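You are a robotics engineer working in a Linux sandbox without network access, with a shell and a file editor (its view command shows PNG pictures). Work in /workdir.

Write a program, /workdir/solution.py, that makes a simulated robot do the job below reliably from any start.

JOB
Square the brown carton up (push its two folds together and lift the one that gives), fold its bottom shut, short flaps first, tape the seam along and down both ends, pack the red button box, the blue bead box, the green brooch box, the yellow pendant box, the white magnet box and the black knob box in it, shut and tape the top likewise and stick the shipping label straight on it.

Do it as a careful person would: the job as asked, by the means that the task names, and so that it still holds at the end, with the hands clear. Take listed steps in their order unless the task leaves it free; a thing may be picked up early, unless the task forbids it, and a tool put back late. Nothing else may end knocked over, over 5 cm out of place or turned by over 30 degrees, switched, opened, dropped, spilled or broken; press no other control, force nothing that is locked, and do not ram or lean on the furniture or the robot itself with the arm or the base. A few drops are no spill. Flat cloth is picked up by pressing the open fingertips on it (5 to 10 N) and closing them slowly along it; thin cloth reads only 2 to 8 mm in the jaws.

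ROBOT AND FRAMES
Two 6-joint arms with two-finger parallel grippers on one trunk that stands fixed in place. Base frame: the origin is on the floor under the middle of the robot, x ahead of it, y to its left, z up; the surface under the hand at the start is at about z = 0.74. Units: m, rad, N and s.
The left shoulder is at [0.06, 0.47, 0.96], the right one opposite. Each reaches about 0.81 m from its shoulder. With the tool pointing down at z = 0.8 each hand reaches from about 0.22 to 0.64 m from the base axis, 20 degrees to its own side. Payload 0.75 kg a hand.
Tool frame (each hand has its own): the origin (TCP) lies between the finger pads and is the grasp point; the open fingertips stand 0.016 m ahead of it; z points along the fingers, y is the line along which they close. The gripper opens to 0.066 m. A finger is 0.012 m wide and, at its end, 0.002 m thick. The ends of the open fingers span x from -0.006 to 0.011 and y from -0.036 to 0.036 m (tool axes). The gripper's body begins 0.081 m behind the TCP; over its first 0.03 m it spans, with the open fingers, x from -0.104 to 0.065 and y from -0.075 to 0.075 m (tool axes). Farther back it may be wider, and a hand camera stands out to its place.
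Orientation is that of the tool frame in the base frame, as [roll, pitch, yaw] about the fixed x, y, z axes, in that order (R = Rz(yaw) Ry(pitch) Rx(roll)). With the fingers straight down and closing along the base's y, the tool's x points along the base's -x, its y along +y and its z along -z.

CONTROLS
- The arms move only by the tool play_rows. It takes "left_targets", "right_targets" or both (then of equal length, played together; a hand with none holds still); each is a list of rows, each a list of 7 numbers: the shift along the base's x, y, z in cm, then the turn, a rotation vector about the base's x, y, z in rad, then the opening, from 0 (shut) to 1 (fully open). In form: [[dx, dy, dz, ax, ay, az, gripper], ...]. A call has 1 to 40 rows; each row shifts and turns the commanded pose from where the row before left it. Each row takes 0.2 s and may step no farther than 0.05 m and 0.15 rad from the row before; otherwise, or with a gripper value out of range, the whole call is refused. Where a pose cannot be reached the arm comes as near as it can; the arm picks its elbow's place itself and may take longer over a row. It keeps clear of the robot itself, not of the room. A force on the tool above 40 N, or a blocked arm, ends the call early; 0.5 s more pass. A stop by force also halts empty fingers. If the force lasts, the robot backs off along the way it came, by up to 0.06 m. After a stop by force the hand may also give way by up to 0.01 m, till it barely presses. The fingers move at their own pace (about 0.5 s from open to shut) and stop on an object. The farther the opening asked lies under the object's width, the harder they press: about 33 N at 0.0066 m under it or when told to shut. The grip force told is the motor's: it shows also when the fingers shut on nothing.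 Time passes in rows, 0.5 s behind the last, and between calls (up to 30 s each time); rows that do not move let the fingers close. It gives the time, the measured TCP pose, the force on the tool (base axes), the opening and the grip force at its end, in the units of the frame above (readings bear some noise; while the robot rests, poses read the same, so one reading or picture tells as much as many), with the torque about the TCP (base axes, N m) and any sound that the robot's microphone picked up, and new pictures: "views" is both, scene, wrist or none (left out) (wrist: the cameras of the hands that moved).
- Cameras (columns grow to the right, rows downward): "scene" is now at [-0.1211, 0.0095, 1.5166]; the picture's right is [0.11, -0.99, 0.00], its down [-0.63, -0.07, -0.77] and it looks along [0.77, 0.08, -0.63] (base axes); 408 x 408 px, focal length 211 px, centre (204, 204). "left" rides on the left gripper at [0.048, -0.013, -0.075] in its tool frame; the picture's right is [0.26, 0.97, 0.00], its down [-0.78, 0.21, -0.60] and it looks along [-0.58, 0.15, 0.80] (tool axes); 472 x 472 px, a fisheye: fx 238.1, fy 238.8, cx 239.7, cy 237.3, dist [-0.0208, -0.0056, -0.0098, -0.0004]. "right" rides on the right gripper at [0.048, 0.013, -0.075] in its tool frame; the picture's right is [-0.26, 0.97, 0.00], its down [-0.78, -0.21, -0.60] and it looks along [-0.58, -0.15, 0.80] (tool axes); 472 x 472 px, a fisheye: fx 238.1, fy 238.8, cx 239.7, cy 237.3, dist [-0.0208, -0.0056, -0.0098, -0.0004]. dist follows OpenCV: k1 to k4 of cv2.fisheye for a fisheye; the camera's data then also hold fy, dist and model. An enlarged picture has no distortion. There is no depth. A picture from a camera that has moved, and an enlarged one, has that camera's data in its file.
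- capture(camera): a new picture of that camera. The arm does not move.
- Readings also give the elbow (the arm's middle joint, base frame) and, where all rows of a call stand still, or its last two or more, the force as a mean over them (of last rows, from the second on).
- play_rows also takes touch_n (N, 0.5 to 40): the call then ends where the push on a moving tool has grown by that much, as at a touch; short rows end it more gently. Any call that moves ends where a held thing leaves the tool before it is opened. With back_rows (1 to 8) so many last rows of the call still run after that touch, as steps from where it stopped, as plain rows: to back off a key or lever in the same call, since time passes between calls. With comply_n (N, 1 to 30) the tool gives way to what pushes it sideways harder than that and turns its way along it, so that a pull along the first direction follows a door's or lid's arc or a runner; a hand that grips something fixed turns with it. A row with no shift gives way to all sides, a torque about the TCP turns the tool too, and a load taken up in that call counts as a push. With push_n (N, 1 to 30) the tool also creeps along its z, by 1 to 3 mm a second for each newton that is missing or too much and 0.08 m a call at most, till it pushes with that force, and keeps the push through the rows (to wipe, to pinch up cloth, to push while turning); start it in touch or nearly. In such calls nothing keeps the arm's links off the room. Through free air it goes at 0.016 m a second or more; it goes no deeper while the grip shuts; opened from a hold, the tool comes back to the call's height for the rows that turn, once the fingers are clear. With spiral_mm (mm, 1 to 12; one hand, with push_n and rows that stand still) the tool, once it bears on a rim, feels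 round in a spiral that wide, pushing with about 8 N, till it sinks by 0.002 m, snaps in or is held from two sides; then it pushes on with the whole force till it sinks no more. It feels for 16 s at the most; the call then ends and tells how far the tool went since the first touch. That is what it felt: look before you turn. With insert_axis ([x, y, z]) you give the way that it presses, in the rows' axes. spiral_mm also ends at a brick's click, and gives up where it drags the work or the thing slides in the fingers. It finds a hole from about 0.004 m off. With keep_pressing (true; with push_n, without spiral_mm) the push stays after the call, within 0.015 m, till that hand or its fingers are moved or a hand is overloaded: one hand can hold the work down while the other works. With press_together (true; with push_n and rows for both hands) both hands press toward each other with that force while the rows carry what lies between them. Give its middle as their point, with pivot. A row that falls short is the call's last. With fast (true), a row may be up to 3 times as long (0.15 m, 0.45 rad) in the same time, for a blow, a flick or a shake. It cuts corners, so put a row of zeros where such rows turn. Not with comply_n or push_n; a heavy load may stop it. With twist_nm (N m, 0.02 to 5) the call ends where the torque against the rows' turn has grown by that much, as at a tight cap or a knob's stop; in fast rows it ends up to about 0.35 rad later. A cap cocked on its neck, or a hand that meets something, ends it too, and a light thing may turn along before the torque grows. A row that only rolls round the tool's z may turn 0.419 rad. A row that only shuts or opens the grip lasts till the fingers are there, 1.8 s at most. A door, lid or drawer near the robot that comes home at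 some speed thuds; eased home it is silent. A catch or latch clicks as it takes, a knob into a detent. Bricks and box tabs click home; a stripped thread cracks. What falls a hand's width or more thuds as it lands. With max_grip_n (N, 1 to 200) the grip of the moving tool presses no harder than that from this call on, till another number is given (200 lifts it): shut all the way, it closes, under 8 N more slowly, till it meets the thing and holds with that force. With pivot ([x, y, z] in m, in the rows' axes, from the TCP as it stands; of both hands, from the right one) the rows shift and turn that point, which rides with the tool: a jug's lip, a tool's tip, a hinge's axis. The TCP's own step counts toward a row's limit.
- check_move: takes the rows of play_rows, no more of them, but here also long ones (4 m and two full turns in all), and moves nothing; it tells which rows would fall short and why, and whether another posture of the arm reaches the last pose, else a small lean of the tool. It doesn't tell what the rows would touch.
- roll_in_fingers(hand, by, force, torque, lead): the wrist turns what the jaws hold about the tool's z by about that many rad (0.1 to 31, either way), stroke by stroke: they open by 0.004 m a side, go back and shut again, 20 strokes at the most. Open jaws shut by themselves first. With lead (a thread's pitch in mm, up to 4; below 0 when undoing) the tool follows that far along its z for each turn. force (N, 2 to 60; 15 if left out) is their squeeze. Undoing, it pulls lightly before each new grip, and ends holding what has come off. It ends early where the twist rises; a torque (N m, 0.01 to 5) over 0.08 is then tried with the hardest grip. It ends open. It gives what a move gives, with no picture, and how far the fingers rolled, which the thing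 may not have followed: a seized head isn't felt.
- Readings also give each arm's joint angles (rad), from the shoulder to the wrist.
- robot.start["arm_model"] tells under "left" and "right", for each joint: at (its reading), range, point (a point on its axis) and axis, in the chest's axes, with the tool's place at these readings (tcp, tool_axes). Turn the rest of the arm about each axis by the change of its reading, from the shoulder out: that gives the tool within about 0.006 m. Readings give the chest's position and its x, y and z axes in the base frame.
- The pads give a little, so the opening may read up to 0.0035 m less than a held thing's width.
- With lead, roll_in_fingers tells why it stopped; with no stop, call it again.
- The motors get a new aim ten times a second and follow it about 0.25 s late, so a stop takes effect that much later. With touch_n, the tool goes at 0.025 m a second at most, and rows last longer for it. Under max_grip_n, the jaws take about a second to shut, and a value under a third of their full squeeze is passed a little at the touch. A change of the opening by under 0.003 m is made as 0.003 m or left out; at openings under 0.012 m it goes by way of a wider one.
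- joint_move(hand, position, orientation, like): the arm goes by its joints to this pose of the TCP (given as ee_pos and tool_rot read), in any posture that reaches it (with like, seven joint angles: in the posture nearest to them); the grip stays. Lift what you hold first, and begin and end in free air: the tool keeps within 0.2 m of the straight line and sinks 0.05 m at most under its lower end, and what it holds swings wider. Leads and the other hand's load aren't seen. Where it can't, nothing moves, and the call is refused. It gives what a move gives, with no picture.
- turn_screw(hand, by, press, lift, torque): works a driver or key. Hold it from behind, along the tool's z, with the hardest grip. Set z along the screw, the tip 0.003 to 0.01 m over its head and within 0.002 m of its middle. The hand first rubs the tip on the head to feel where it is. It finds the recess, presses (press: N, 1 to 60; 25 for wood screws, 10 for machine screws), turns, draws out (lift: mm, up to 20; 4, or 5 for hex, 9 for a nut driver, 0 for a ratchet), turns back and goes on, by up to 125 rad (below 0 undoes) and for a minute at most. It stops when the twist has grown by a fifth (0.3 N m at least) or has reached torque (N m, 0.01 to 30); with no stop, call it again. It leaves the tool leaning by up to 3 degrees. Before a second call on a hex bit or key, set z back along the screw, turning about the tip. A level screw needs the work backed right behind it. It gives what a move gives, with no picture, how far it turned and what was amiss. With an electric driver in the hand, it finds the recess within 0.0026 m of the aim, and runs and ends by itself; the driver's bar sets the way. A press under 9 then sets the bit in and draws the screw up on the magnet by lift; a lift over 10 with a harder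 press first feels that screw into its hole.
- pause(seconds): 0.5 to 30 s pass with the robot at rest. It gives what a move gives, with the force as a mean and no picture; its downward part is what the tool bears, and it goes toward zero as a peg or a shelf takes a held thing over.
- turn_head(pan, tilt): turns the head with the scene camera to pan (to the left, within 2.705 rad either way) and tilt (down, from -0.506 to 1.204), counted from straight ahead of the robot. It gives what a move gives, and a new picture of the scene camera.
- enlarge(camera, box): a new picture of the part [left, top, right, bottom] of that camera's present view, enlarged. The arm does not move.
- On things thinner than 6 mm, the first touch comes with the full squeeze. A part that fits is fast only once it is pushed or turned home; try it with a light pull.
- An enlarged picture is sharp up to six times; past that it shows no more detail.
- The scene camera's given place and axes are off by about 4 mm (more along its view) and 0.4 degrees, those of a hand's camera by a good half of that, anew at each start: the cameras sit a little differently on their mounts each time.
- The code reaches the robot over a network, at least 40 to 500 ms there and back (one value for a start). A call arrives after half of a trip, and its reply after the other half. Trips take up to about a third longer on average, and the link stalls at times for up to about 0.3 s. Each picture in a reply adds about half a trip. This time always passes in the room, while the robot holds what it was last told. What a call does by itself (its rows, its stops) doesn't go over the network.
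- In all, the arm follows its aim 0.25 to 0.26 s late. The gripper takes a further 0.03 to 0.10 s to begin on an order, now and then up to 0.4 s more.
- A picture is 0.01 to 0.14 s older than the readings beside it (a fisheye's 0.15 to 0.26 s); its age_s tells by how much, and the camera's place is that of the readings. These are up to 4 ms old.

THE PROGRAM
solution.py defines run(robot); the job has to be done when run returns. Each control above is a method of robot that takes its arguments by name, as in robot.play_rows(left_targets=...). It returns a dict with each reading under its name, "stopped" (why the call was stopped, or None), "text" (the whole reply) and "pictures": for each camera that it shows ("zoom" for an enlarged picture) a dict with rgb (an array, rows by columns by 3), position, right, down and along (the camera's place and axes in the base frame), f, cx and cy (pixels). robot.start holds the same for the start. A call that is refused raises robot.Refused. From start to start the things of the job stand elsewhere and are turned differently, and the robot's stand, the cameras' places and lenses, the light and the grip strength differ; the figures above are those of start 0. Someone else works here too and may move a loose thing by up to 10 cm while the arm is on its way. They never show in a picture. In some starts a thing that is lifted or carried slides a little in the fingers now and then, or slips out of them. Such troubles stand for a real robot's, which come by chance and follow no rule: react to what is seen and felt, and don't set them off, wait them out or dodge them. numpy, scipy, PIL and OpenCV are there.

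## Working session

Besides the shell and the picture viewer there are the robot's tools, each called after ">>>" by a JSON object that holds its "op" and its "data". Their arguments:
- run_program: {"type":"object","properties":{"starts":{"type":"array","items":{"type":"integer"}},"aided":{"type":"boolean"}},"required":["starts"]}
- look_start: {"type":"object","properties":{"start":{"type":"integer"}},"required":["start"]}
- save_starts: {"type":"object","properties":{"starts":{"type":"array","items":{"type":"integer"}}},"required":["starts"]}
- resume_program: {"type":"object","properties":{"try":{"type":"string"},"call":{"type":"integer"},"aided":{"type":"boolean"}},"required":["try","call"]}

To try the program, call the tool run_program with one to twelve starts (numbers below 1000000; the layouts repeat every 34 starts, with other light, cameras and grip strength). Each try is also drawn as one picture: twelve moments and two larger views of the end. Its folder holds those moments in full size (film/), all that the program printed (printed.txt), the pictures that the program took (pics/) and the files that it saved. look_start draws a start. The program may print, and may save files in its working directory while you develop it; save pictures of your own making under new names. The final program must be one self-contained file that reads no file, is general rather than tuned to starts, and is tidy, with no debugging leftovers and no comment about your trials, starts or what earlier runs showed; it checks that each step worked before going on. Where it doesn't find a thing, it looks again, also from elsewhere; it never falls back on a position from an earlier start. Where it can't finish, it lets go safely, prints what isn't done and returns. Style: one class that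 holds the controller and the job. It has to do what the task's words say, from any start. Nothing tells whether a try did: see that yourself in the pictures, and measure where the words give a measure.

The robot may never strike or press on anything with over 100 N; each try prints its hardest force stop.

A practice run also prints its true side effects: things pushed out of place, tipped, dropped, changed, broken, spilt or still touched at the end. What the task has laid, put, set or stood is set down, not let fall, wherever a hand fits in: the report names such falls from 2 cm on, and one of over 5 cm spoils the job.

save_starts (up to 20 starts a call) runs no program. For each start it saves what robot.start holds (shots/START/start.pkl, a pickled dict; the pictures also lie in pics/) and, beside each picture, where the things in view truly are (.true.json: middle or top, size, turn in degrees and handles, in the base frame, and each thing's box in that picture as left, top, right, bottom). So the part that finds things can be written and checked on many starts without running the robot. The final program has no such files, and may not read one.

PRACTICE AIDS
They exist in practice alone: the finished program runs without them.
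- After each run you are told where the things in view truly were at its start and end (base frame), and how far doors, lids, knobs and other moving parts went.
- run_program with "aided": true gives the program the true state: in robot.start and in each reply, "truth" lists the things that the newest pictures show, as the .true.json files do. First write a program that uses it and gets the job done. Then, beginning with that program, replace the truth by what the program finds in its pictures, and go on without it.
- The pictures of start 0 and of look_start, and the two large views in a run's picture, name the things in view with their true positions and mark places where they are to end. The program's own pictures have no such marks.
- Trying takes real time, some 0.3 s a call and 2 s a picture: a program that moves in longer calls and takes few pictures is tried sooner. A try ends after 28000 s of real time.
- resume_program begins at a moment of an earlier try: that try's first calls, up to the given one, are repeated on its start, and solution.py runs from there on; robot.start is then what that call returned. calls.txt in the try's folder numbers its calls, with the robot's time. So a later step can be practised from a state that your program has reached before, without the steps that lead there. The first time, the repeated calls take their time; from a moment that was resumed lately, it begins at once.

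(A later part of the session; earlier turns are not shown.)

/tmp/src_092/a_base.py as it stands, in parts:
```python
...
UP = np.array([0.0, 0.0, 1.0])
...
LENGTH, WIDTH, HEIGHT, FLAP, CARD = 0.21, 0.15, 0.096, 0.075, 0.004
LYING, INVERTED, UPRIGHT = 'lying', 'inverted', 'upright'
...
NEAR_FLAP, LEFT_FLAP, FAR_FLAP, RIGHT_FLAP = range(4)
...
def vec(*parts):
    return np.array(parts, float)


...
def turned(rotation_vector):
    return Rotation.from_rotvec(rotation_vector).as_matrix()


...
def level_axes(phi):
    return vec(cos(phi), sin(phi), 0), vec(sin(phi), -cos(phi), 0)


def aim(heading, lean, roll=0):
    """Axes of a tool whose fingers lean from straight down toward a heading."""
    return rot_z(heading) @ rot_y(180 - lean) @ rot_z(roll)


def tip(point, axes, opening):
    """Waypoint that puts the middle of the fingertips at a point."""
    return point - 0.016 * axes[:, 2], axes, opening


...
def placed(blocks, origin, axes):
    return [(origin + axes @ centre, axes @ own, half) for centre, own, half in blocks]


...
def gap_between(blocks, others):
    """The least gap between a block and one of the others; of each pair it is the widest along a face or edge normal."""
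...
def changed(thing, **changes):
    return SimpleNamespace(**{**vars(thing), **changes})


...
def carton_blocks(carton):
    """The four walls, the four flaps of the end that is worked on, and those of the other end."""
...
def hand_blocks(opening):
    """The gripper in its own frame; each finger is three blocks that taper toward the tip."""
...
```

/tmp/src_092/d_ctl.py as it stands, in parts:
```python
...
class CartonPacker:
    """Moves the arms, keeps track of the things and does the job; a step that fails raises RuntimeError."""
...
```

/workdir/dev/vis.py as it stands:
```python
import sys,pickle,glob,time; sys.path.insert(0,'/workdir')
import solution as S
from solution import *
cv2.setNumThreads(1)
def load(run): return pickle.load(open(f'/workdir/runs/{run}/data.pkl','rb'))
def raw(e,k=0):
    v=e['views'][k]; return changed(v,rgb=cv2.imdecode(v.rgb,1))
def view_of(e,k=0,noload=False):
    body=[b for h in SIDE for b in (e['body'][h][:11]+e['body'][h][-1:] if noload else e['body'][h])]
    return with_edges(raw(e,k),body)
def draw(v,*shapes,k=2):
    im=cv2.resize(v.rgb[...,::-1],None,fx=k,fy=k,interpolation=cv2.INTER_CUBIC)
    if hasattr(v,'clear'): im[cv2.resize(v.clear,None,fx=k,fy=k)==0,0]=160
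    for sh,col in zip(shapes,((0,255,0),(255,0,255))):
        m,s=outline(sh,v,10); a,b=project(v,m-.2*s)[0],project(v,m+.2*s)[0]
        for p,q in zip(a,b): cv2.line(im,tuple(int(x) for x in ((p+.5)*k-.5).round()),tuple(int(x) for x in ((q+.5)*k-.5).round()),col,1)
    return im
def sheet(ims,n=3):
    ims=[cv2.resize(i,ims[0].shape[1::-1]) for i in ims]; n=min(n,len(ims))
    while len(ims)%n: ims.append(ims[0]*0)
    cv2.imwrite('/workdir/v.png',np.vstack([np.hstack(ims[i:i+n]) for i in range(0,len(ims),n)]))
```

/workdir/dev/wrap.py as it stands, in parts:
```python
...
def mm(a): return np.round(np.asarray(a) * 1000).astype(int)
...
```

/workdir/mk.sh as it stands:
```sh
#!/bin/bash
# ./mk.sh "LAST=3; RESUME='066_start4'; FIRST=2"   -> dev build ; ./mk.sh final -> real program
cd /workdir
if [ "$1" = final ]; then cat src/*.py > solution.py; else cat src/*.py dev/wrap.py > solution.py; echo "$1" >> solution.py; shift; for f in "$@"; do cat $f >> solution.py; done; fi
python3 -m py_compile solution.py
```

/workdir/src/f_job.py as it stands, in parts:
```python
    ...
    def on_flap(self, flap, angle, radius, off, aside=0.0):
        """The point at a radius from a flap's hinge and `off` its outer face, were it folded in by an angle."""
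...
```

```bash
cd /workdir && ./mk.sh "LIMIT=7200" && cd dev && cat > t7.py <<'E'
from vis import *
c=SimpleNamespace(stance=INVERTED,centre=vec(.39,0,0),phi=90,theta=90,flaps=[0]*4)
s=SimpleNamespace(carton=c); of=lambda *a: CartonPacker.on_flap(s,*a)
u,v=level_axes(90)
for lean in (38,44,50,60):
    hinge=of(NEAR_FLAP,0,0,-CARD); grip,tool,_=tip(hinge+.068*u+.002*(UP-v),aim(270,47),0)
    sw=turned(np.radians(lean)*u); H=placed(hand_blocks(.04),hinge+sw@(grip-hinge),sw@tool)
    print('lean',lean)
    for k,n in ((0,'slider'),(2,'housing'),(3,'bracket'),(7,'fingA'),(10,'fingB')):
        print('  ',n,[mm(gap_between([H[k]],[carton_blocks(changed(c,flaps=[0,0,a,0]))[4+FAR_FLAP]])).item() for a in range(0,91,10)])
    print('   hands',[mm(gap_between(H,placed(hand_blocks(0),*tip(of(FAR_FLAP,a,.055-a/9000,.004,-.048),aim(90,45),0)[:2]))).item() for a in range(0,101,10)])
    print('   R-near',[mm(gap_between([carton_blocks(changed(c,flaps=[lean,0,a,0]))[4]],placed(hand_blocks(0),*tip(of(FAR_FLAP,a,.055-a/9000,.004,-.048),aim(90,45),0)[:2]))).item() for a in range(0,101,10)])
E
python3 t7.py; cd ..; python3 - <<'E'
import re,glob
for f in sorted(glob.glob('/workdir/runs/09[023]*/log.txt')):
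    L=[re.sub(r'\[ +','[',re.sub(r' +',' ',l.rstrip())) for l in open(f)]
    for i,l in enumerate(L):
        if re.search(r'LOOK fold_flaps',l):
            P=[x for x in L[i-10:i] if 'fold_flaps' in x and '/push' in x]
            print(f.split('/')[3][:3],f.split('/')[3][9:],re.search('(inv|upr)',l)[0],*[re.search(r'e\[.*',x)[0] for x in P[-3:-1]],re.search(r'phi\d+',l)[0],re.search(r'off \[.*?\]',l)[0],re.search(r'tf\[.*?\]',l)[0])
E
```

```text
lean 38
   slider [38, 34, 30, 25, 20, 14, 13, 13, 17, 22]
   housing [46, 37, 30, 24, 24, 27, 42, 57, 70, 81]
   bracket [57, 48, 41, 41, 39, 36, 48, 60, 72, 83]
   fingA [78, 68, 56, 41, 29, 20, 22, 23, 28, 35]
   fingB [99, 86, 70, 51, 48, 46, 48, 50, 54, 61]
   hands [115, 115, 117, 119, 119, 114, 110, 109, 109, 109, 109]
   R-near [60, 55, 49, 45, 41, 37, 32, 27, 21, 16, 10]
lean 44
   slider [36, 34, 31, 28, 24, 18, 13, 13, 13, 13]
   housing [30, 22, 16, 11, 11, 23, 37, 50, 61, 70]
   bracket [45, 33, 28, 28, 25, 35, 46, 56, 67, 77]
   fingA [73, 64, 53, 41, 29, 19, 15, 15, 21, 29]
   fingB [92, 80, 65, 48, 36, 38, 40, 42, 48, 56]
   hands [110, 110, 110, 110, 113, 118, 116, 111, 109, 109, 109]
   R-near [60, 54, 51, 48, 45, 40, 35, 30, 25, 19, 14]
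lean 50
   slider [36, 35, 34, 32, 30, 20, 13, 13, 13, 13]
   housing [14, 6, 1, -2, 7, 19, 31, 42, 51, 59]
   bracket [37, 26, 15, 14, 23, 33, 42, 52, 61, 70]
   fingA [69, 61, 52, 41, 31, 21, 12, 9, 14, 23]
   fingB [86, 75, 61, 46, 31, 31, 32, 34, 41, 50]
   hands [110, 110, 110, 110, 110, 110, 115, 118, 113, 109, 109]
   R-near [59, 56, 55, 48, 41, 35, 29, 26, 23, 22, 18]
lean 60
   slider [41, 41, 41, 41, 31, 22, 14, 13, 13, 13]
   housing [-15, -20, -13, 0, 2, 10, 18, 26, 33, 39]
   bracket [27, 20, 14, 14, 20, 27, 34, 41, 48, 55]
   fingA [64, 59, 52, 44, 32, 23, 15, 7, 3, 12]
   fingB [77, 68, 57, 44, 32, 23, 20, 20, 29, 39]
   hands [110, 110, 110, 110, 110, 110, 111, 116, 119, 119, 116]
   R-near [64, 64, 58, 49, 40, 31, 24, 18, 16, 15, 15]
090 102 inv e[2 0 0] F[-6 2 2] w3.2 e[4 1 12] F[4 1 12] w0.0 phi87 off [-6 -2] tf[22 88 48 86]
090 102 upr e[1 -2 -2] F[-7 0 3] w4.2 e[2 2 10] F[2 0 8] w0.0 phi88 off [5 -1] tf[19 88 48 86]
090 103 inv e[1 0 0] F[-7 5 2] w5.1 e[5 -2 14] F[4 0 12] w0.0 phi82 off [-6 -6] tf[21 88 48 86]
090 103 upr e[4 -1 -1] F[-5 2 3] w3.9 e[3 1 9] F[2 1 9] w0.0 phi87 off [-2 1] tf[15 88 49 86]
090 106 inv e[2 -1 0] F[-6 6 3] w3.2 e[3 3 8] F[3 2 11] w0.0 phi84 off [-3 -4] tf[21 88 50 86]
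090 106 upr e[2 0 -1] F[-4 0 2] w3.0 e[4 2 11] F[3 2 9] w0.0 phi85 off [1 -1] tf[17 88 51 86]
090 108 inv e[1 -1 2] F[-5 2 2] w2.7 e[9 0 16] F[4 0 13] w0.0 phi84 off [-9 -4] tf[21 88 44 85]
090 108 upr e[1 0 0] F[-4 0 2] w3.0 e[5 1 13] F[4 2 9] w0.0 phi85 off [2 0] tf[19 88 46 86]
090 110 inv e[0 -1 3] F[-7 5 2] w3.2 e[11 -3 24] F[6 -2 17] w0.0 phi70 off [-32 10] tf[23 84 25 83]
090 116 inv e[3 -1 2] F[-6 3 2] w4.2 e[3 0 13] F[4 1 10] w0.0 phi83 off [-2 -6] tf[22 89 50 88]
090 116 upr e[4 -1 0] F[-4 0 2] w4.2 e[3 2 8] F[3 0 10] w0.0 phi84 off [4 0] tf[18 88 49 86]
090 41 inv e[2 -1 3] F[-5 4 2] w3.2 e[6 -1 15] F[4 2 10] w0.0 phi86 off [-5 1] tf[20 88 46 85]
090 41 upr e[1 -1 0] F[-6 2 3] w4.4 e[5 2 11] F[4 1 9] w0.0 phi83 off [3 0] tf[18 87 46 86]
090 45 inv e[1 0 2] F[-7 5 2] w4.3 e[9 -3 16] F[6 0 13] w0.0 phi84 off [-12 0] tf[22 88 44 85]
090 45 upr e[3 -1 1] F[-5 0 1] w3.4 e[2 1 8] F[2 1 8] w0.0 phi88 off [0 1] tf[20 88 48 86]
090 47 inv e[3 -1 3] F[-6 3 4] w3.3 e[7 -1 15] F[5 1 12] w0.0 phi85 off [-7 -4] tf[21 91 47 88]
090 49 inv e[2 -1 2] F[-4 4 3] w3.3 e[4 1 12] F[4 0 10] w0.0 phi84 off [-5 -4] tf[21 88 48 86]
090 49 upr e[2 1 0] F[-4 3 4] w4.8 e[3 1 7] F[2 1 9] w0.0 phi86 off [6 -2] tf[20 88 48 86]
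092 110 inv e[2 0 3] F[-6 3 3] w3.2 e[2 2 12] F[2 1 10] w0.0 phi85 off [-6 -5] tf[20 88 49 86]
092 136 inv e[3 1 1] F[-6 4 2] w3.2 e[11 -1 18] F[5 0 12] w0.0 phi85 off [-19 1] tf[19 87 38 84]
092 155 inv e[3 0 1] F[-6 3 2] w5.7 e[10 -2 18] F[6 1 12] w0.0 phi84 off [-4 -2] tf[15 88 44 85]
092 47 inv e[4 0 3] F[-6 5 3] w3.6 e[9 0 17] F[6 0 12] w0.0 phi85 off [-3 -1] tf[21 88 45 85]
093 170 inv e[1 -1 1] F[-6 4 3] w3.6 e[4 3 13] F[4 1 11] w0.0 phi84 off [-3 -2] tf[21 89 50 88]
093 170 upr e[2 0 -1] F[-7 2 1] w4.7 e[0 1 7] F[3 0 9] w0.0 phi77 off [3 0] tf[11 88 48 85]
093 171 inv e[3 2 0] F[-7 4 3] w4.1 e[2 1 9] F[2 0 12] w0.0 phi83 off [-3 -5] tf[20 88 50 86]
093 171 upr e[2 0 1] F[-3 1 2] w3.1 e[5 0 15] F[3 1 9] w0.0 phi85 off [1 2] tf[8 88 46 85]
093 172 inv e[3 -2 0] F[-6 5 3] w3.9 e[11 -1 17] F[8 1 14] w0.0 phi85 off [-14 -1] tf[22 87 42 85]
093 172 upr e[1 -1 0] F[-3 -2 2] w3.2 e[1 2 10] F[4 1 9] w0.0 phi84 off [2 -1] tf[12 88 48 86]
093 173 inv e[5 0 2] F[-5 4 2] w3.7 e[13 -2 23] F[6 -2 16] w0.0 phi71 off [-32 4] tf[20 85 28 83]
093 173 inv e[1 -1 1] F[-6 3 2] w5.5 e[4 2 13] F[3 0 10] w0.0 phi85 off [0 -2] tf[19 89 50 88]
093 173 upr e[2 -1 1] F[-4 0 2] w3.1 e[4 1 10] F[3 1 10] w0.0 phi89 off [-3 1] tf[10 88 50 85]
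093 174 inv e[2 0 1] F[-7 4 2] w4.3 e[5 -1 14] F[4 1 11] w0.0 phi83 off [0 0] tf[20 88 46 85]
093 174 upr e[1 0 -1] F[-5 0 1] w5.0 e[2 1 7] F[2 1 9] w0.0 phi86 off [1 -2] tf[10 88 48 86]
093 175 inv e[3 -1 1] F[-6 5 2] w4.8 e[6 -2 13] F[4 1 11] w0.0 phi82 off [-5 -4] tf[22 88 48 86]
093 175 upr e[1 0 0] F[-5 -1 1] w4.8 e[4 0 11] F[3 0 9] w0.0 phi85 off [4 1] tf[13 88 47 85]
093 176 inv e[2 -1 3] F[-5 4 5] w3.0 e[6 -1 15] F[5 1 11] w0.0 phi85 off [-4 -2] tf[20 88 45 85]
093 176 upr e[2 0 1] F[-4 1 1] w3.4 e[9 0 18] F[5 2 10] w0.0 phi86 off [4 2] tf[14 86 39 85]
093 177 inv e[3 1 1] F[-7 6 2] w4.9 e[5 -1 15] F[5 1 10] w0.0 phi83 off [-2 1] tf[22 88 45 85]
093 177 upr e[4 1 1] F[0 0 3] w3.2 e[5 2 10] F[3 2 8] w0.0 phi88 off [2 4] tf[11 89 50 88]
093 178 inv e[1 -1 2] F[-7 5 3] w3.4 e[9 -1 17] F[6 0 12] w0.0 phi82 off [-6 -1] tf[21 88 46 85]
093 178 upr e[2 -1 1] F[-5 0 2] w3.2 e[4 1 11] F[2 1 9] w0.0 phi84 off [4 1] tf[13 88 48 86]
093 179 inv e[0 -1 4] F[-7 3 2] w3.2 e[8 0 16] F[6 1 13] w0.0 phi87 off [-8 -1] tf[20 88 45 85]
093 179 upr e[1 0 2] F[-4 0 2] w3.2 e[7 0 14] F[5 3 9] w0.0 phi83 off [2 2] tf[12 88 45 85]
093 183 inv e[2 1 3] F[-6 3 3] w2.7 e[6 -1 15] F[4 0 12] w0.0 phi84 off [-2 0] tf[20 88 47 86]
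093 183 upr e[1 -1 0] F[-5 0 2] w3.7 e[3 0 9] F[1 0 9] w0.0 phi84 off [5 1] tf[13 87 48 86]
093 189 inv e[5 0 2] F[-7 4 3] w3.6 e[4 2 11] F[3 1 10] w0.0 phi82 off [-2 -4] tf[21 89 50 88]
093 189 upr e[3 -2 2] F[-4 -1 2] w2.6 e[5 1 13] F[3 0 8] w0.0 phi84 off [4 1] tf[10 88 48 83]
```

```bash
cd /workdir && ls && wc -l src/*.py && cat mk.sh && ls -d runs/* 2>/dev/null | tail -5
```

```text
__pycache__
dev
lv.sh
mk.sh
pics
runs
shots
solution.py
src
start0
stats0.py
v.png
   321 src/a_base.py
   155 src/b_calib.py
   311 src/c_vision.py
   255 src/d_ctl.py
   131 src/e_look.py
   842 src/f_job.py
     4 src/z_tail.py
  2019 total
#!/bin/bash
# ./mk.sh "LAST=3; RESUME='066_start4'; FIRST=2"   -> dev build ; ./mk.sh final -> real program
cd /workdir
if [ "$1" = final ]; then cat src/*.py > solution.py; else cat src/*.py dev/wrap.py > solution.py; echo "$1" >> solution.py; shift; for f in "$@"; do cat $f >> solution.py; done; fi
python3 -m py_compile solution.py
runs/093_start177
runs/093_start178
runs/093_start179
runs/093_start183
runs/093_start189
```

```bash
cd /workdir && sed -n 1,420p src/f_job.py
```

```text
    # ------------------------------------------------------------ squaring the carton up

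    def slide_flat(self, goal):
        """Drag the flat carton under the fingertips till it lies square to the robot at a goal."""
        def fingers(t, height):
            phi = self.carton.phi + t * (90 - self.carton.phi)
            middle = self.carton.centre + t * (goal - self.carton.centre) + (TABLE + height) * UP
            return [tip_corner(middle + 0.105 * s * level_axes(phi)[0], aim(phi + 90 + 90 * s, 15)) for s in (1, -1)]

        top = WIDTH * sin(self.carton.theta)
        self.approach_carton(lambda: fingers(0, top + 0.075))
        self.arrive(*fingers(0, top + 0.035))
        self.push_both([fingers(t, 0.007) for t in np.linspace(0, 1.08, 5)], step=0.008)
        self.move(*fingers(1, top + 0.075))
        self.find_carton(centre=goal, phi=90, slack=0.04, theta_slack=30 * (top > 0.025))

    def on_folds(self, theta, squeeze, start, goal, lift=0.0, slid=0.0):
        """Waypoints that hold the two folds with the carton opened to an angle.

        The left hand stands on the table till the carton rocks on its lower edge, which keeps
        the push level; from then on the carton slides from a start to a goal."""
        t = np.clip((theta - 68) / 50, slid, 1)
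        phi = start.phi + t * (90 - start.phi)
        u = level_axes(phi)[0]
        edge = ((1 - t) * (start.centre + WIDTH / 2 * cos(start.theta) * u) + t * goal - LENGTH / 2 * u
                + (TABLE + CARD + lift) * UP)
        rock = max(0, theta - 60) / 2
        left = edge + LENGTH * (cos(rock) * u + sin(rock) * UP) - 0.002 * UP
        right = edge + WIDTH * (sin(theta - rock) * UP - cos(theta - rock) * u)
        inward, left_share = unit(right - left), min(squeeze / 2, 0.008 + rock / 5000)
        return (tip_corner(left + left_share * inward, aim(phi + 180, min(45, 15 + 1.5 * rock))),
                tip_corner(right - (squeeze - left_share) * inward, aim(phi, 15 + min(theta, 90) / 3)))

    def crack_open(self, goal, aim_off):
        """Push the folds together and lift the right one; if the carton gives, open it all the way."""
        def fingers(squeeze, lift=0.0):
            left, right = self.on_folds(self.carton.theta, squeeze, self.carton, goal, lift)
            return (left[0] + 0.004 * (squeeze < 0) * UP, *left[1:]), (right[0] + aim_off * UP, *right[1:])

        self.approach_carton(lambda: fingers(-0.024, 0.07))
        start = self.carton
        self.arrive(*fingers(-0.024, 0.016))
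        for squeeze in (-0.021, -0.014, -0.008, -0.003):
            self.move(*fingers(squeeze), step=0.006, touching=(LEFT,))
        with suppress(RuntimeError):
            self.push(*fingers(0.014), step=0.004)
            self.push_both([self.on_folds(start.theta + more, squeeze, start, goal)
                            for more, squeeze in ((8, 0.026), (18, 0.03), (28, 0.026))], step=0.008)
        left, right = (position + axes @ vec(-0.006, 0, 0.016) for position, axes in map(self.pose, SIDE))
        theta = np.degrees(np.arcsin(np.clip((right[2] - TABLE - CARD) / WIDTH, 0, 1)))
        centre = left - (LENGTH + WIDTH * cos(theta)) / 2 * level_axes(start.phi)[0]
        self.find_carton(centre=centre * vec(1, 1, 0), theta=theta, theta_slack=90)
        if self.carton.theta > start.theta + 18:
            self.overbend(start, goal)
        else:
            self.move_both([self.on_folds(theta, -0.03, start, goal, lift) for lift in (0.005, 0.07)], step=0.012)

    def overbend(self, start, goal):
        """Bend the creases well past square, so that the carton springs back to just short of square."""
        self.push_both([self.on_folds(theta, 0.022, start, goal) for theta in np.linspace(self.carton.theta + 10, 133, 10)])
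        self.reading = self.robot.pause(seconds=6)
        self.push_both([self.on_folds(theta, 0.012, start, goal, slid=1) for theta in (120, 105, 90)])
        self.move_both([self.on_folds(90, squeeze, start, goal, lift, 1) for squeeze, lift in ((-0.08, 0.015), (-0.1, 0.08))])
        self.carton = changed(self.carton, centre=goal, phi=90, theta=80)

    def plan_spots(self):
        """Choose where to work between the two boards; returns a place for the flat carton, short of the tape roll."""
        left = min(box.centre[1] for box in self.boxes) - 0.055
        right = (self.gun.centre + rot_z(self.gun.phi) @ vec(-0.075, 0.067, 0))[1]
        self.spot = vec(np.clip(self.gun.centre[0] - 0.1, 0.385, 0.4), np.clip(-0.005, right + 0.133, left - 0.143), 0)
        self.packing_spot = vec(0.365, min(0.05, left - 0.125), 0)
        return vec(max(0.345, self.gun.centre[0] - 0.085), (left + right) / 2, 0)

    def square_up(self):
        flat_place = self.plan_spots()
        goal = vec(0.455, np.clip(0.02, flat_place[1] - 0.04, flat_place[1] + 0.02), 0)
        aims, slides = [0.0, 0.0015, -0.0015, 0.003, -0.003] * 2, 0
        for _ in range(14):
            start = self.carton
            if start.theta > 62:
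                return
            astray = max(norm((start.centre - flat_place) * (0.6, 1, 0)) / 0.009, abs(start.phi - 90) / 4)
            if start.theta < 30 and astray > (1 if start.theta < 10 else 3) + slides // 2:
                self.slide_flat(flat_place)
                slides += 1
            elif aims:
                self.crack_open(goal, aims.pop(0))
                self.step_aside(LEFT, RIGHT)
                self.find_carton(slack=0.04, theta_slack=90)
        raise RuntimeError('the carton does not open')

    def stand_up(self):
        """Stand the carton bottom up by its upper flap, which the right hand keeps hold of."""
        def flap_grip(back=0.0, lift=0.0):
            centre, axes, _ = carton_blocks(self.carton)[4 + FAR_FLAP]
            tool = rot_z(self.carton.phi - 90) @ rot_y(-90) @ aim(90, 30)
            return centre + axes @ vec(-0.04, 0.008, 0) - back * tool[:, 2] + lift * UP, tool, 0.6

        if self.carton.stance != LYING:
            return
        self.square_up()
        self.approach_carton(lambda: (None, flap_grip(0.07, 0.03)))
        self.arrive(right=flap_grip(0.055))
        self.arrive(right=flap_grip())
        self.pinch_card(RIGHT)
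        carton, (grip, tool, _) = self.carton, flap_grip()
        lever = grip - carton.centre - (TABLE + CARD + WIDTH / 2 * sin(carton.theta)) * UP

        def raised(t, lift):
            swing = rot_y(90 * t) @ rot_z(t * (90 - carton.phi))
            height = TABLE + WIDTH / 2 * cos(90 * t) + (FLAP + HEIGHT / 2) * sin(90 * t) + lift
            return carton.centre + t * (self.spot - carton.centre) + height * UP + swing @ lever, swing @ tool, 0

        self.carton = changed(carton, stance=INVERTED, centre=self.spot, phi=90)
        self.move(right=[raised(t, 0.025 * min(1, 3 * t)) for t in np.arange(1, 7) / 6], step=0.015)
        self.push(right=raised(1, 0.002), step=0.008)
        # A new grip lets the carton settle, in case it has slid in the fingers.
        self.grip(RIGHT, 0.3)
        self.pinch_card(RIGHT)
        self.push(right=(self.pose(RIGHT)[0] - 0.002 * UP, None, None))
        self.find_carton(slack=0.03, theta_slack=12)

    # ------------------------------------------------------------ shutting an end

    def holds_card(self, hand):
        return 0.001 < self.width(hand) < 0.012

    def pinch_card(self, hand):
        self.grip(hand, 0)
        if not self.holds_card(hand):
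            raise RuntimeError(f'the {hand} hand missed the flap')

    def on_flap(self, flap, angle, radius, off, aside=0.0):
        """The point at a radius from a flap's hinge and `off` its outer face, were it folded in by an angle."""
        u, v = level_axes(self.carton.phi)
        out, along = ((-v, u), (u, v), (v, u), (-u, v))[flap]
        hinge = (self.carton.centre + ((LENGTH if flap % 2 else WIDTH) - CARD) / 2 * out
                 + (RIM[self.carton.stance] - flap % 2 * CARD) * UP)
        return (hinge + aside * along + radius * (cos(angle) * UP - sin(angle) * out)
                + (CARD + off) * (cos(angle) * out + sin(angle) * UP))

    def crease_left_flap(self):
        """With the far flap held, bend the left flap far in; that also pushes the carton square.

        The push is high up and close to the held wall, so that the flap gives before the walls do."""
        v = level_axes(self.carton.phi)[1]
        skew = max(0, WIDTH * cos(self.carton.theta))
        far_wall = carton_blocks(self.carton)[FAR_FLAP][0] * vec(1, 1, 0)
        self.carton = squared = changed(self.carton, centre=far_wall - (WIDTH + CARD) / 2 * v, theta=90)
        aside = (self.pose(RIGHT)[0] - squared.centre) @ v - np.clip(0.6 * skew, 0.016, 0.035)

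        def fingers(angle, radius, off=0.0):
            return tip(self.on_flap(LEFT_FLAP, angle, radius, off, aside), aim(self.carton.phi + 205, 45), 0)

        self.travel(left=fingers(0, 0.12, 0.04))
        self.arrive(left=fingers(0, 0.062, 0.03))
        self.push(left=[fingers(angle, np.interp(angle, (65, 108), (0.062, 0.044))) for angle in range(0, 109, 12)],
                  step=0.008, hold=5)
        self.move(left=[fingers(angle, 0.045, 0.01) for angle in (75, 45)] + [fingers(10, 0.12, 0.03)])
        near, _, far, right = squared.flaps
        self.find_carton(flaps=[near, 55, far, right], theta_slack=20, flap_slack=30)
        if self.carton.flaps[LEFT_FLAP] < 47 or norm(self.carton.centre - squared.centre) > 0.02:
            raise RuntimeError('the left flap does not fold')

    def short_flaps_held(self):
        """Judged by three angles together, as the far flap then points at the camera and shades the others."""
        _, left, far, right = self.carton.flaps
        return far > 36 and left + far + right > 170

    def fold_flaps(self):
        """With the far flap held, fold the short flaps down and lay the far flap over them.

        The left hand grips the near flap so deep that its inner finger holds the left flap down,
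        and leans it over both short flaps while the right hand goes from the right to the far flap.
        The right hand then holds the carton down, as it may cling to the left hand's finger."""
        if not self.holds_card(RIGHT):
            self.straighten_flaps()
        self.crease_left_flap()
        phi, rest = self.carton.phi, min(15, self.carton.flaps[NEAR_FLAP])
        u, v = level_axes(phi)
        hinge = self.on_flap(NEAR_FLAP, 0, 0, -CARD)
        grip, tool, _ = tip(hinge + 0.068 * u + 0.002 * (UP - v), aim(phi + 180, 47), 0)
        edge = grip + FLAP * (cos(rest) * UP + sin(rest) * v)
        self.arrive(left=(edge + 0.035 * UP + 0.03 * u, tool, 0.6))
        self.push(left=[(edge - 0.018 * UP + 0.02 * u, None, 0.6), (grip + 0.05 * UP + 0.015 * u, None, 0.5)])
        if self.short_by(LEFT) > 0.012:
            raise RuntimeError('the left hand does not get over the near flap')
        self.push(left=[(grip + 0.025 * UP, None, 0.45), (grip, None, 0.45)])
        self.pinch_card(LEFT)
        self.withdraw(RIGHT, 0.6)

        def near(angle):
            swing = turned(np.radians(angle) * u)
            return hinge + swing @ (grip - hinge), swing @ tool, 0

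        def right(angle, radius, off=0.0, aside=-0.025):
            return tip(self.on_flap(RIGHT_FLAP, angle, radius, off + 0.003, aside), aim(phi, 45), 0.4)

        def far(angle, radius, off=0.0):
            flare = FLAP * sin(max(0, -angle))
            return tip(self.on_flap(FAR_FLAP, max(0, angle), radius, off + flare + 0.004, -0.048), aim(phi, 45), 0)

        self.travel(right=right(0, 0.12, 0.04))
        self.arrive(right=right(0, 0.055, 0.025))
        self.push(right=[right(angle, 0.055 - min(angle, 75) / 4400) for angle in range(0, 106, 15)]
                  + [right(105, 0.038, 0, 0.015)])
        self.push(left=[near(angle) for angle in np.linspace(10, 44, 5)])
        self.move(right=[right(60, 0.05, 0.02, 0.015), right(20, 0.09, 0.04, 0.015)], step=0.015)
        behind = far(min(rest, 0), 0.055, 0.022)
        self.arrive(right=[(behind[0] + lift * UP - back * u, *behind[1:])
                           for lift, back in ((0.065, 0.09), (0.045, 0.03), (0, 0))])
        self.push(right=[far(angle, 0.055 - max(angle, 0) / 9000) for angle in np.linspace(min(rest, 0), 100, 10)])
        felt_down = self.short_by(RIGHT) < 0.021
        self.push(left=[near(angle) for angle in (38, 30, 20)])
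        self.grip(LEFT, 0.4)
        self.move(left=(near(20)[0] + turned(np.radians(20) * u) @ (0.1 * UP + 0.04 * u), None, None))
        self.move(right=[far(angle, 0.05, 0.005) for angle in (75, 45, 25)] + [far(15, 0.1, 0.03)])
        self.carton = changed(self.carton, flaps=[20, 85, 47, 85])
        self.step_aside(LEFT, RIGHT)
        self.find_carton(flap_slack=50)
        if not (self.short_flaps_held() or felt_down and self.carton.flaps[LEFT_FLAP] > 65):
            raise RuntimeError('the far flap does not stay over the short flaps')

    def carton_at(self, spot, phi, leeway):
        return norm(self.carton.centre - spot) < 0.015 * leeway and abs(self.carton.phi - phi) < 5 * leeway

    def shift_carton(self, spot, phi, leeway=1):
        """Slide the standing carton to a spot and turn it, as far at a time as the hands reach.

        They hold two opposite corners, or the short flaps while the top is open."""
        def fingers(t, off, lift=0.0):
            heading = self.carton.phi + t * (phi - self.carton.phi)
            u, v = level_axes(heading)
            middle = self.carton.centre + t * (spot - self.carton.centre) + (RIM[self.carton.stance] - 0.032 + lift) * UP
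            if top_open:
                return [(middle + s * LENGTH / 2 * u - 0.02 * v + (0.08 + lift) * UP,
                         aim(heading - 90, 20 + 80 * stretch), 0.7 * (off > 0)) for s in (1, -1)]
            corner = (LENGTH / 2 + lift) * u + WIDTH / 2 * diagonal * v + (off - 0.033) * unit(u + diagonal * v)
            return [tip(middle + s * corner,
                        turned(stretch * vec(-s, -1, 0)) @ aim(heading + 90 + 90 * s - 45 * diagonal, 25), 1)
                    for s in (1, -1)]

        def within_reach(t):
            return all(self.ease_at(hand, *place[:2]) > least
                       for off, lift, least in ((0, 0, 0.2), (0.035, 0, 0), (0.04, 0.04, 0.2))
                       for hand, place in zip(SIDE, fingers(t, off, lift)))

        top_open = self.carton.stance == UPRIGHT and max(self.carton.flaps) < 15
        for _ in range(5):
            if self.carton_at(spot, phi, leeway):
                return
            ways = []
            for stretch, diagonal in product((0, 0.25), (1, -1)):
                ways.append((list(takewhile(within_reach, np.linspace(0, 1, 9))), stretch, diagonal))
            way, stretch, diagonal = max(ways, key=lambda entry: len(entry[0]))
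            if len(way) < 2:
                break
            self.approach_carton(lambda: fingers(0, 0.04, 0.04))
            self.arrive(*fingers(0, 0.03))
            self.push_both([fingers(t, -0.004) for t in 3 * top_open * [0] + way])
            self.move_both([fingers(way[-1], 0.035), fingers(way[-1], 0.04, 0.04)])
            self.carton = changed(self.carton, centre=self.carton.centre + way[-1] * (spot - self.carton.centre),
                                  phi=self.carton.phi + way[-1] * (phi - self.carton.phi))
            self.step_aside(LEFT, RIGHT)
            self.find_carton()
        raise RuntimeError('the carton does not go to its place')

    def shut_end(self):
        """Fold the short flaps in, turn the carton for taping and crease both long flaps down together."""
        def fingers(angle, radius, off=0.0):
            phi = self.carton.phi
            return (tip(self.on_flap(FAR_FLAP, angle, radius, off, 0.005), aim(phi + 135, 47), 0),
                    tip(self.on_flap(NEAR_FLAP, angle, radius, off, -0.005), aim(phi - 55, 45), 0))

        if not self.short_flaps_held():
            self.fold_flaps()
        self.shift_carton(self.spot, TAPING_HEADING)
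        self.approach_carton(lambda: fingers(10, 0.11, 0.04))
        self.arrive(*fingers(10, 0.055, 0.02))
        self.push_both([fingers(angle, 0.055 - angle / 6400) for angle in range(15, 91, 15)]
                       + [fingers(90, 0.041, -0.008)], hold=10)
        self.move_both([fingers(75, 0.045), fingers(55, 0.05), fingers(35, 0.06, 0.02), fingers(20, 0.09, 0.05)],
                       step=0.015)
        self.carton = changed(self.carton, flaps=[47, 87, 47, 87])
        self.step_aside(LEFT, RIGHT)
        self.find_carton(flap_slack=35)
        if min(self.carton.flaps[NEAR_FLAP], self.carton.flaps[FAR_FLAP]) < 36:
            raise RuntimeError('the long flaps do not fold')

    # ------------------------------------------------------------ taping

    def holding_gun(self, origin, axes):
        """Waypoint that puts the held gun at a place."""
        tool = axes @ self.held_gun.axes.T
        return origin - tool @ self.held_gun.origin, tool, 0

    def fetch_gun(self):
        def handle(back):
            grip = self.gun.centre + axes_of(self.gun) @ GUN_GRIP
            tool = max((axes_of(self.gun) @ aim(0, lean, 180) for lean in (GUN_LEAN[self.carton.stance], 20)),
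                       key=lambda axes: min(0.4, self.ease_at(RIGHT, grip, axes)))
            return grip - back * tool[:, 2], tool, 0.7

        if self.held_gun:
            self.return_gun()
        if self.gun_home:
            self.recover_gun()
        self.shift_carton(self.spot, TAPING_HEADING, 1.5)
        self.approach(self.gun, RIGHT, lambda: handle(0.07))
        self.grip_gun(*handle(0))
        self.gun_home = self.gun_home or changed(self.gun)
        self.travel(right=[(handle(0)[0] + 0.09 * UP, handle(0)[1], 0), *self.gun_swing()])

    def grip_gun(self, position, tool, opening):
        self.arrive(right=(position - 0.05 * tool[:, 2], tool, opening))
        self.arrive(right=(position, tool, opening), step=0.012)
        self.grip(RIGHT, 0)
        if not 0.018 < self.width(RIGHT) < 0.034:
            raise RuntimeError('the hand missed the handle of the tape gun')
        position, tool = self.pose(RIGHT)
        self.note_held_gun(SimpleNamespace(origin=(self.gun.centre - position) @ tool, axes=tool.T @ axes_of(self.gun)))

    def plan_regrip(self):
        """A grip on the fallen gun's handle, and the same with the gun on its board and as near the right way as can be."""
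        def waypoint(gun, grip):
            return gun.centre + axes_of(gun) @ vec(-0.06, GUN_GRIP[1], 0), axes_of(gun) @ grip, 0.8

        def fits(gun, grip):
            return self.fitness(RIGHT, waypoint(gun, grip), obstacles + blocks_of(gun)[1:]) > 0.5

        obstacles, home = self.obstacles(but=self.gun), self.gun_home
        grips = [rot_x(side) @ aim(0, lean, flip)
                 for lean, side, flip in product((35, 15, 55, -5, -25), range(0, 360, 90), (180, 0))]
        grips = [grip for grip in grips if fits(self.gun, grip)]
        for roll, turn in product((0, 35, -35, 105, -105, 180), (0, 30, -30, 60, -60, 150, -150, 180)):
            goal = resting(changed(home, centre=home.centre + vec(-0.025, 0.01, 0), phi=home.phi + turn, rest=rot_x(roll)), BOARD)
            if gap_between(blocks_of(goal), obstacles) > 0.01:
                for grip in (grip for grip in grips if fits(goal, grip)):
                    return waypoint(self.gun, grip), waypoint(goal, grip), goal
        return None

    def recover_gun(self):
        """Bring the fallen gun back to its board and roll it right side up there, a part of the way with each grip.

        Its nose sags in such a grip, so it is lifted high and laid down nose first."""
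        for _ in range(6):
            if self.gun.lost_at is not None:
                self.find_fallen(self.gun, RIGHT)
            if (norm(self.gun.centre - self.gun_home.centre) < 0.07
                    and norm(turn_of(axes_of(self.gun) @ axes_of(self.gun_home).T)) < 0.6):
                return
            if not self.plan_regrip():
                self.shift_carton(self.packing_spot, 90)
            if not (plan := self.plan_regrip()):
                break
            (start, tool, opening), (end, end_tool, _), goal = plan
            self.travel(right=(start - 0.07 * tool[:, 2], tool, opening))
            self.gun.lost_at = self.gun.centre
            self.grip_gun(start, tool, opening)
            self.move(right=(start + 0.17 * UP + 0.04 * self.inward(RIGHT), None, None))
            self.travel(right=(end + 0.17 * UP + 0.06 * axes_of(goal)[:, 0], end_tool, 0))
            self.push(right=[(end + lift * UP, None, None) for lift in (0.06, 0.004)])
            self.gun = changed(goal, lost_at=goal.centre)
            self.note_held_gun(None)
            self.withdraw(RIGHT, 1, 0.1)
            self.move(right=(self.arms[RIGHT].position + 0.08 * UP, None, None))
        raise RuntimeError('the tape gun has slipped out and cannot be taken up again')

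    def settle_gun(self):
        """If the gun has sagged in the fingers, push it back with the left hand while it hangs nose down."""
        wanted = GUN_LEAN[self.carton.stance]
        grip = vec(0.4, -0.03, 1.19)

        def finger(off):
            return tip(grip + rot_z(55) @ vec(0.02 + off, -0.024, -0.108), aim(-100, 60), 0)

        for further in (0.0, 0.006, 0.012, None):
            self.find_held_gun()
            if np.degrees(np.arcsin(self.held_gun.axes[2, 0])) < wanted + 6:
                return
            if further is not None:
                self.travel(right=(grip, aim(55, 90 - wanted), 0))
                self.travel(left=finger(0.08))
                self.push(left=finger(-further), step=0.008, hold=1)
                self.move(left=finger(0.08))
                self.travel(right=self.gun_swing()[1])
        raise RuntimeError('the tape gun sits askew in the hand')

    def gun_swing(self):
        """Waypoints on which the gun turns between lying level and hanging nose down."""
        y = min(self.gun_home.centre[1], self.spot[1] - 0.25)
        return (vec(0.46, y, 1.0), aim(45, 45, -80), 0), (vec(0.48, y + 0.05, 1.12), aim(55, 65), 0)

    def note_held_gun(self, held):
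        arm, self.held_gun = self.arms[RIGHT], held
        arm.laden, arm.load = bool(held), gun_blocks(held.origin, held.axes) if held else []

    def return_gun(self):
        def home(lift):
            return self.holding_gun(self.gun_home.centre + lift * UP, axes_of(self.gun_home) @ rot_y(-3))

        self.travel(right=[*self.gun_swing()[::-1], home(0.09), home(0.02)])
        self.push(right=home(0.002))
        self.gun, self.gun_home = self.gun_home, None
        self.note_held_gun(None)
        self.withdraw(RIGHT, 0.7, 0.045)
        self.move(right=(self.arms[RIGHT].position + 0.06 * UP, None, None))

    def roller_at(self, along, height, tilt, aside=0.0, twist=0.0):
        """Waypoint that puts the gun's roller over the seam, with the nose down and tilted back.

        A twist tilts the hand farther than the gun, which presses the roller on."""
        u, v = level_axes(self.carton.phi)
        nose = -cos(tilt) * UP - sin(tilt) * u
        axes = np.c_[nose, np.cross(-v, nose), -v]
        position, tool, _ = self.holding_gun(self.on_top(along, aside, height) - axes @ GUN_ROLLER, axes)
        return position, turned(-np.radians(twist) * v) @ tool, 0

    def roll(self, *places):
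        self.push(right=[self.roller_at(*place) for place in places], step=0.006, turn=0.06)
```

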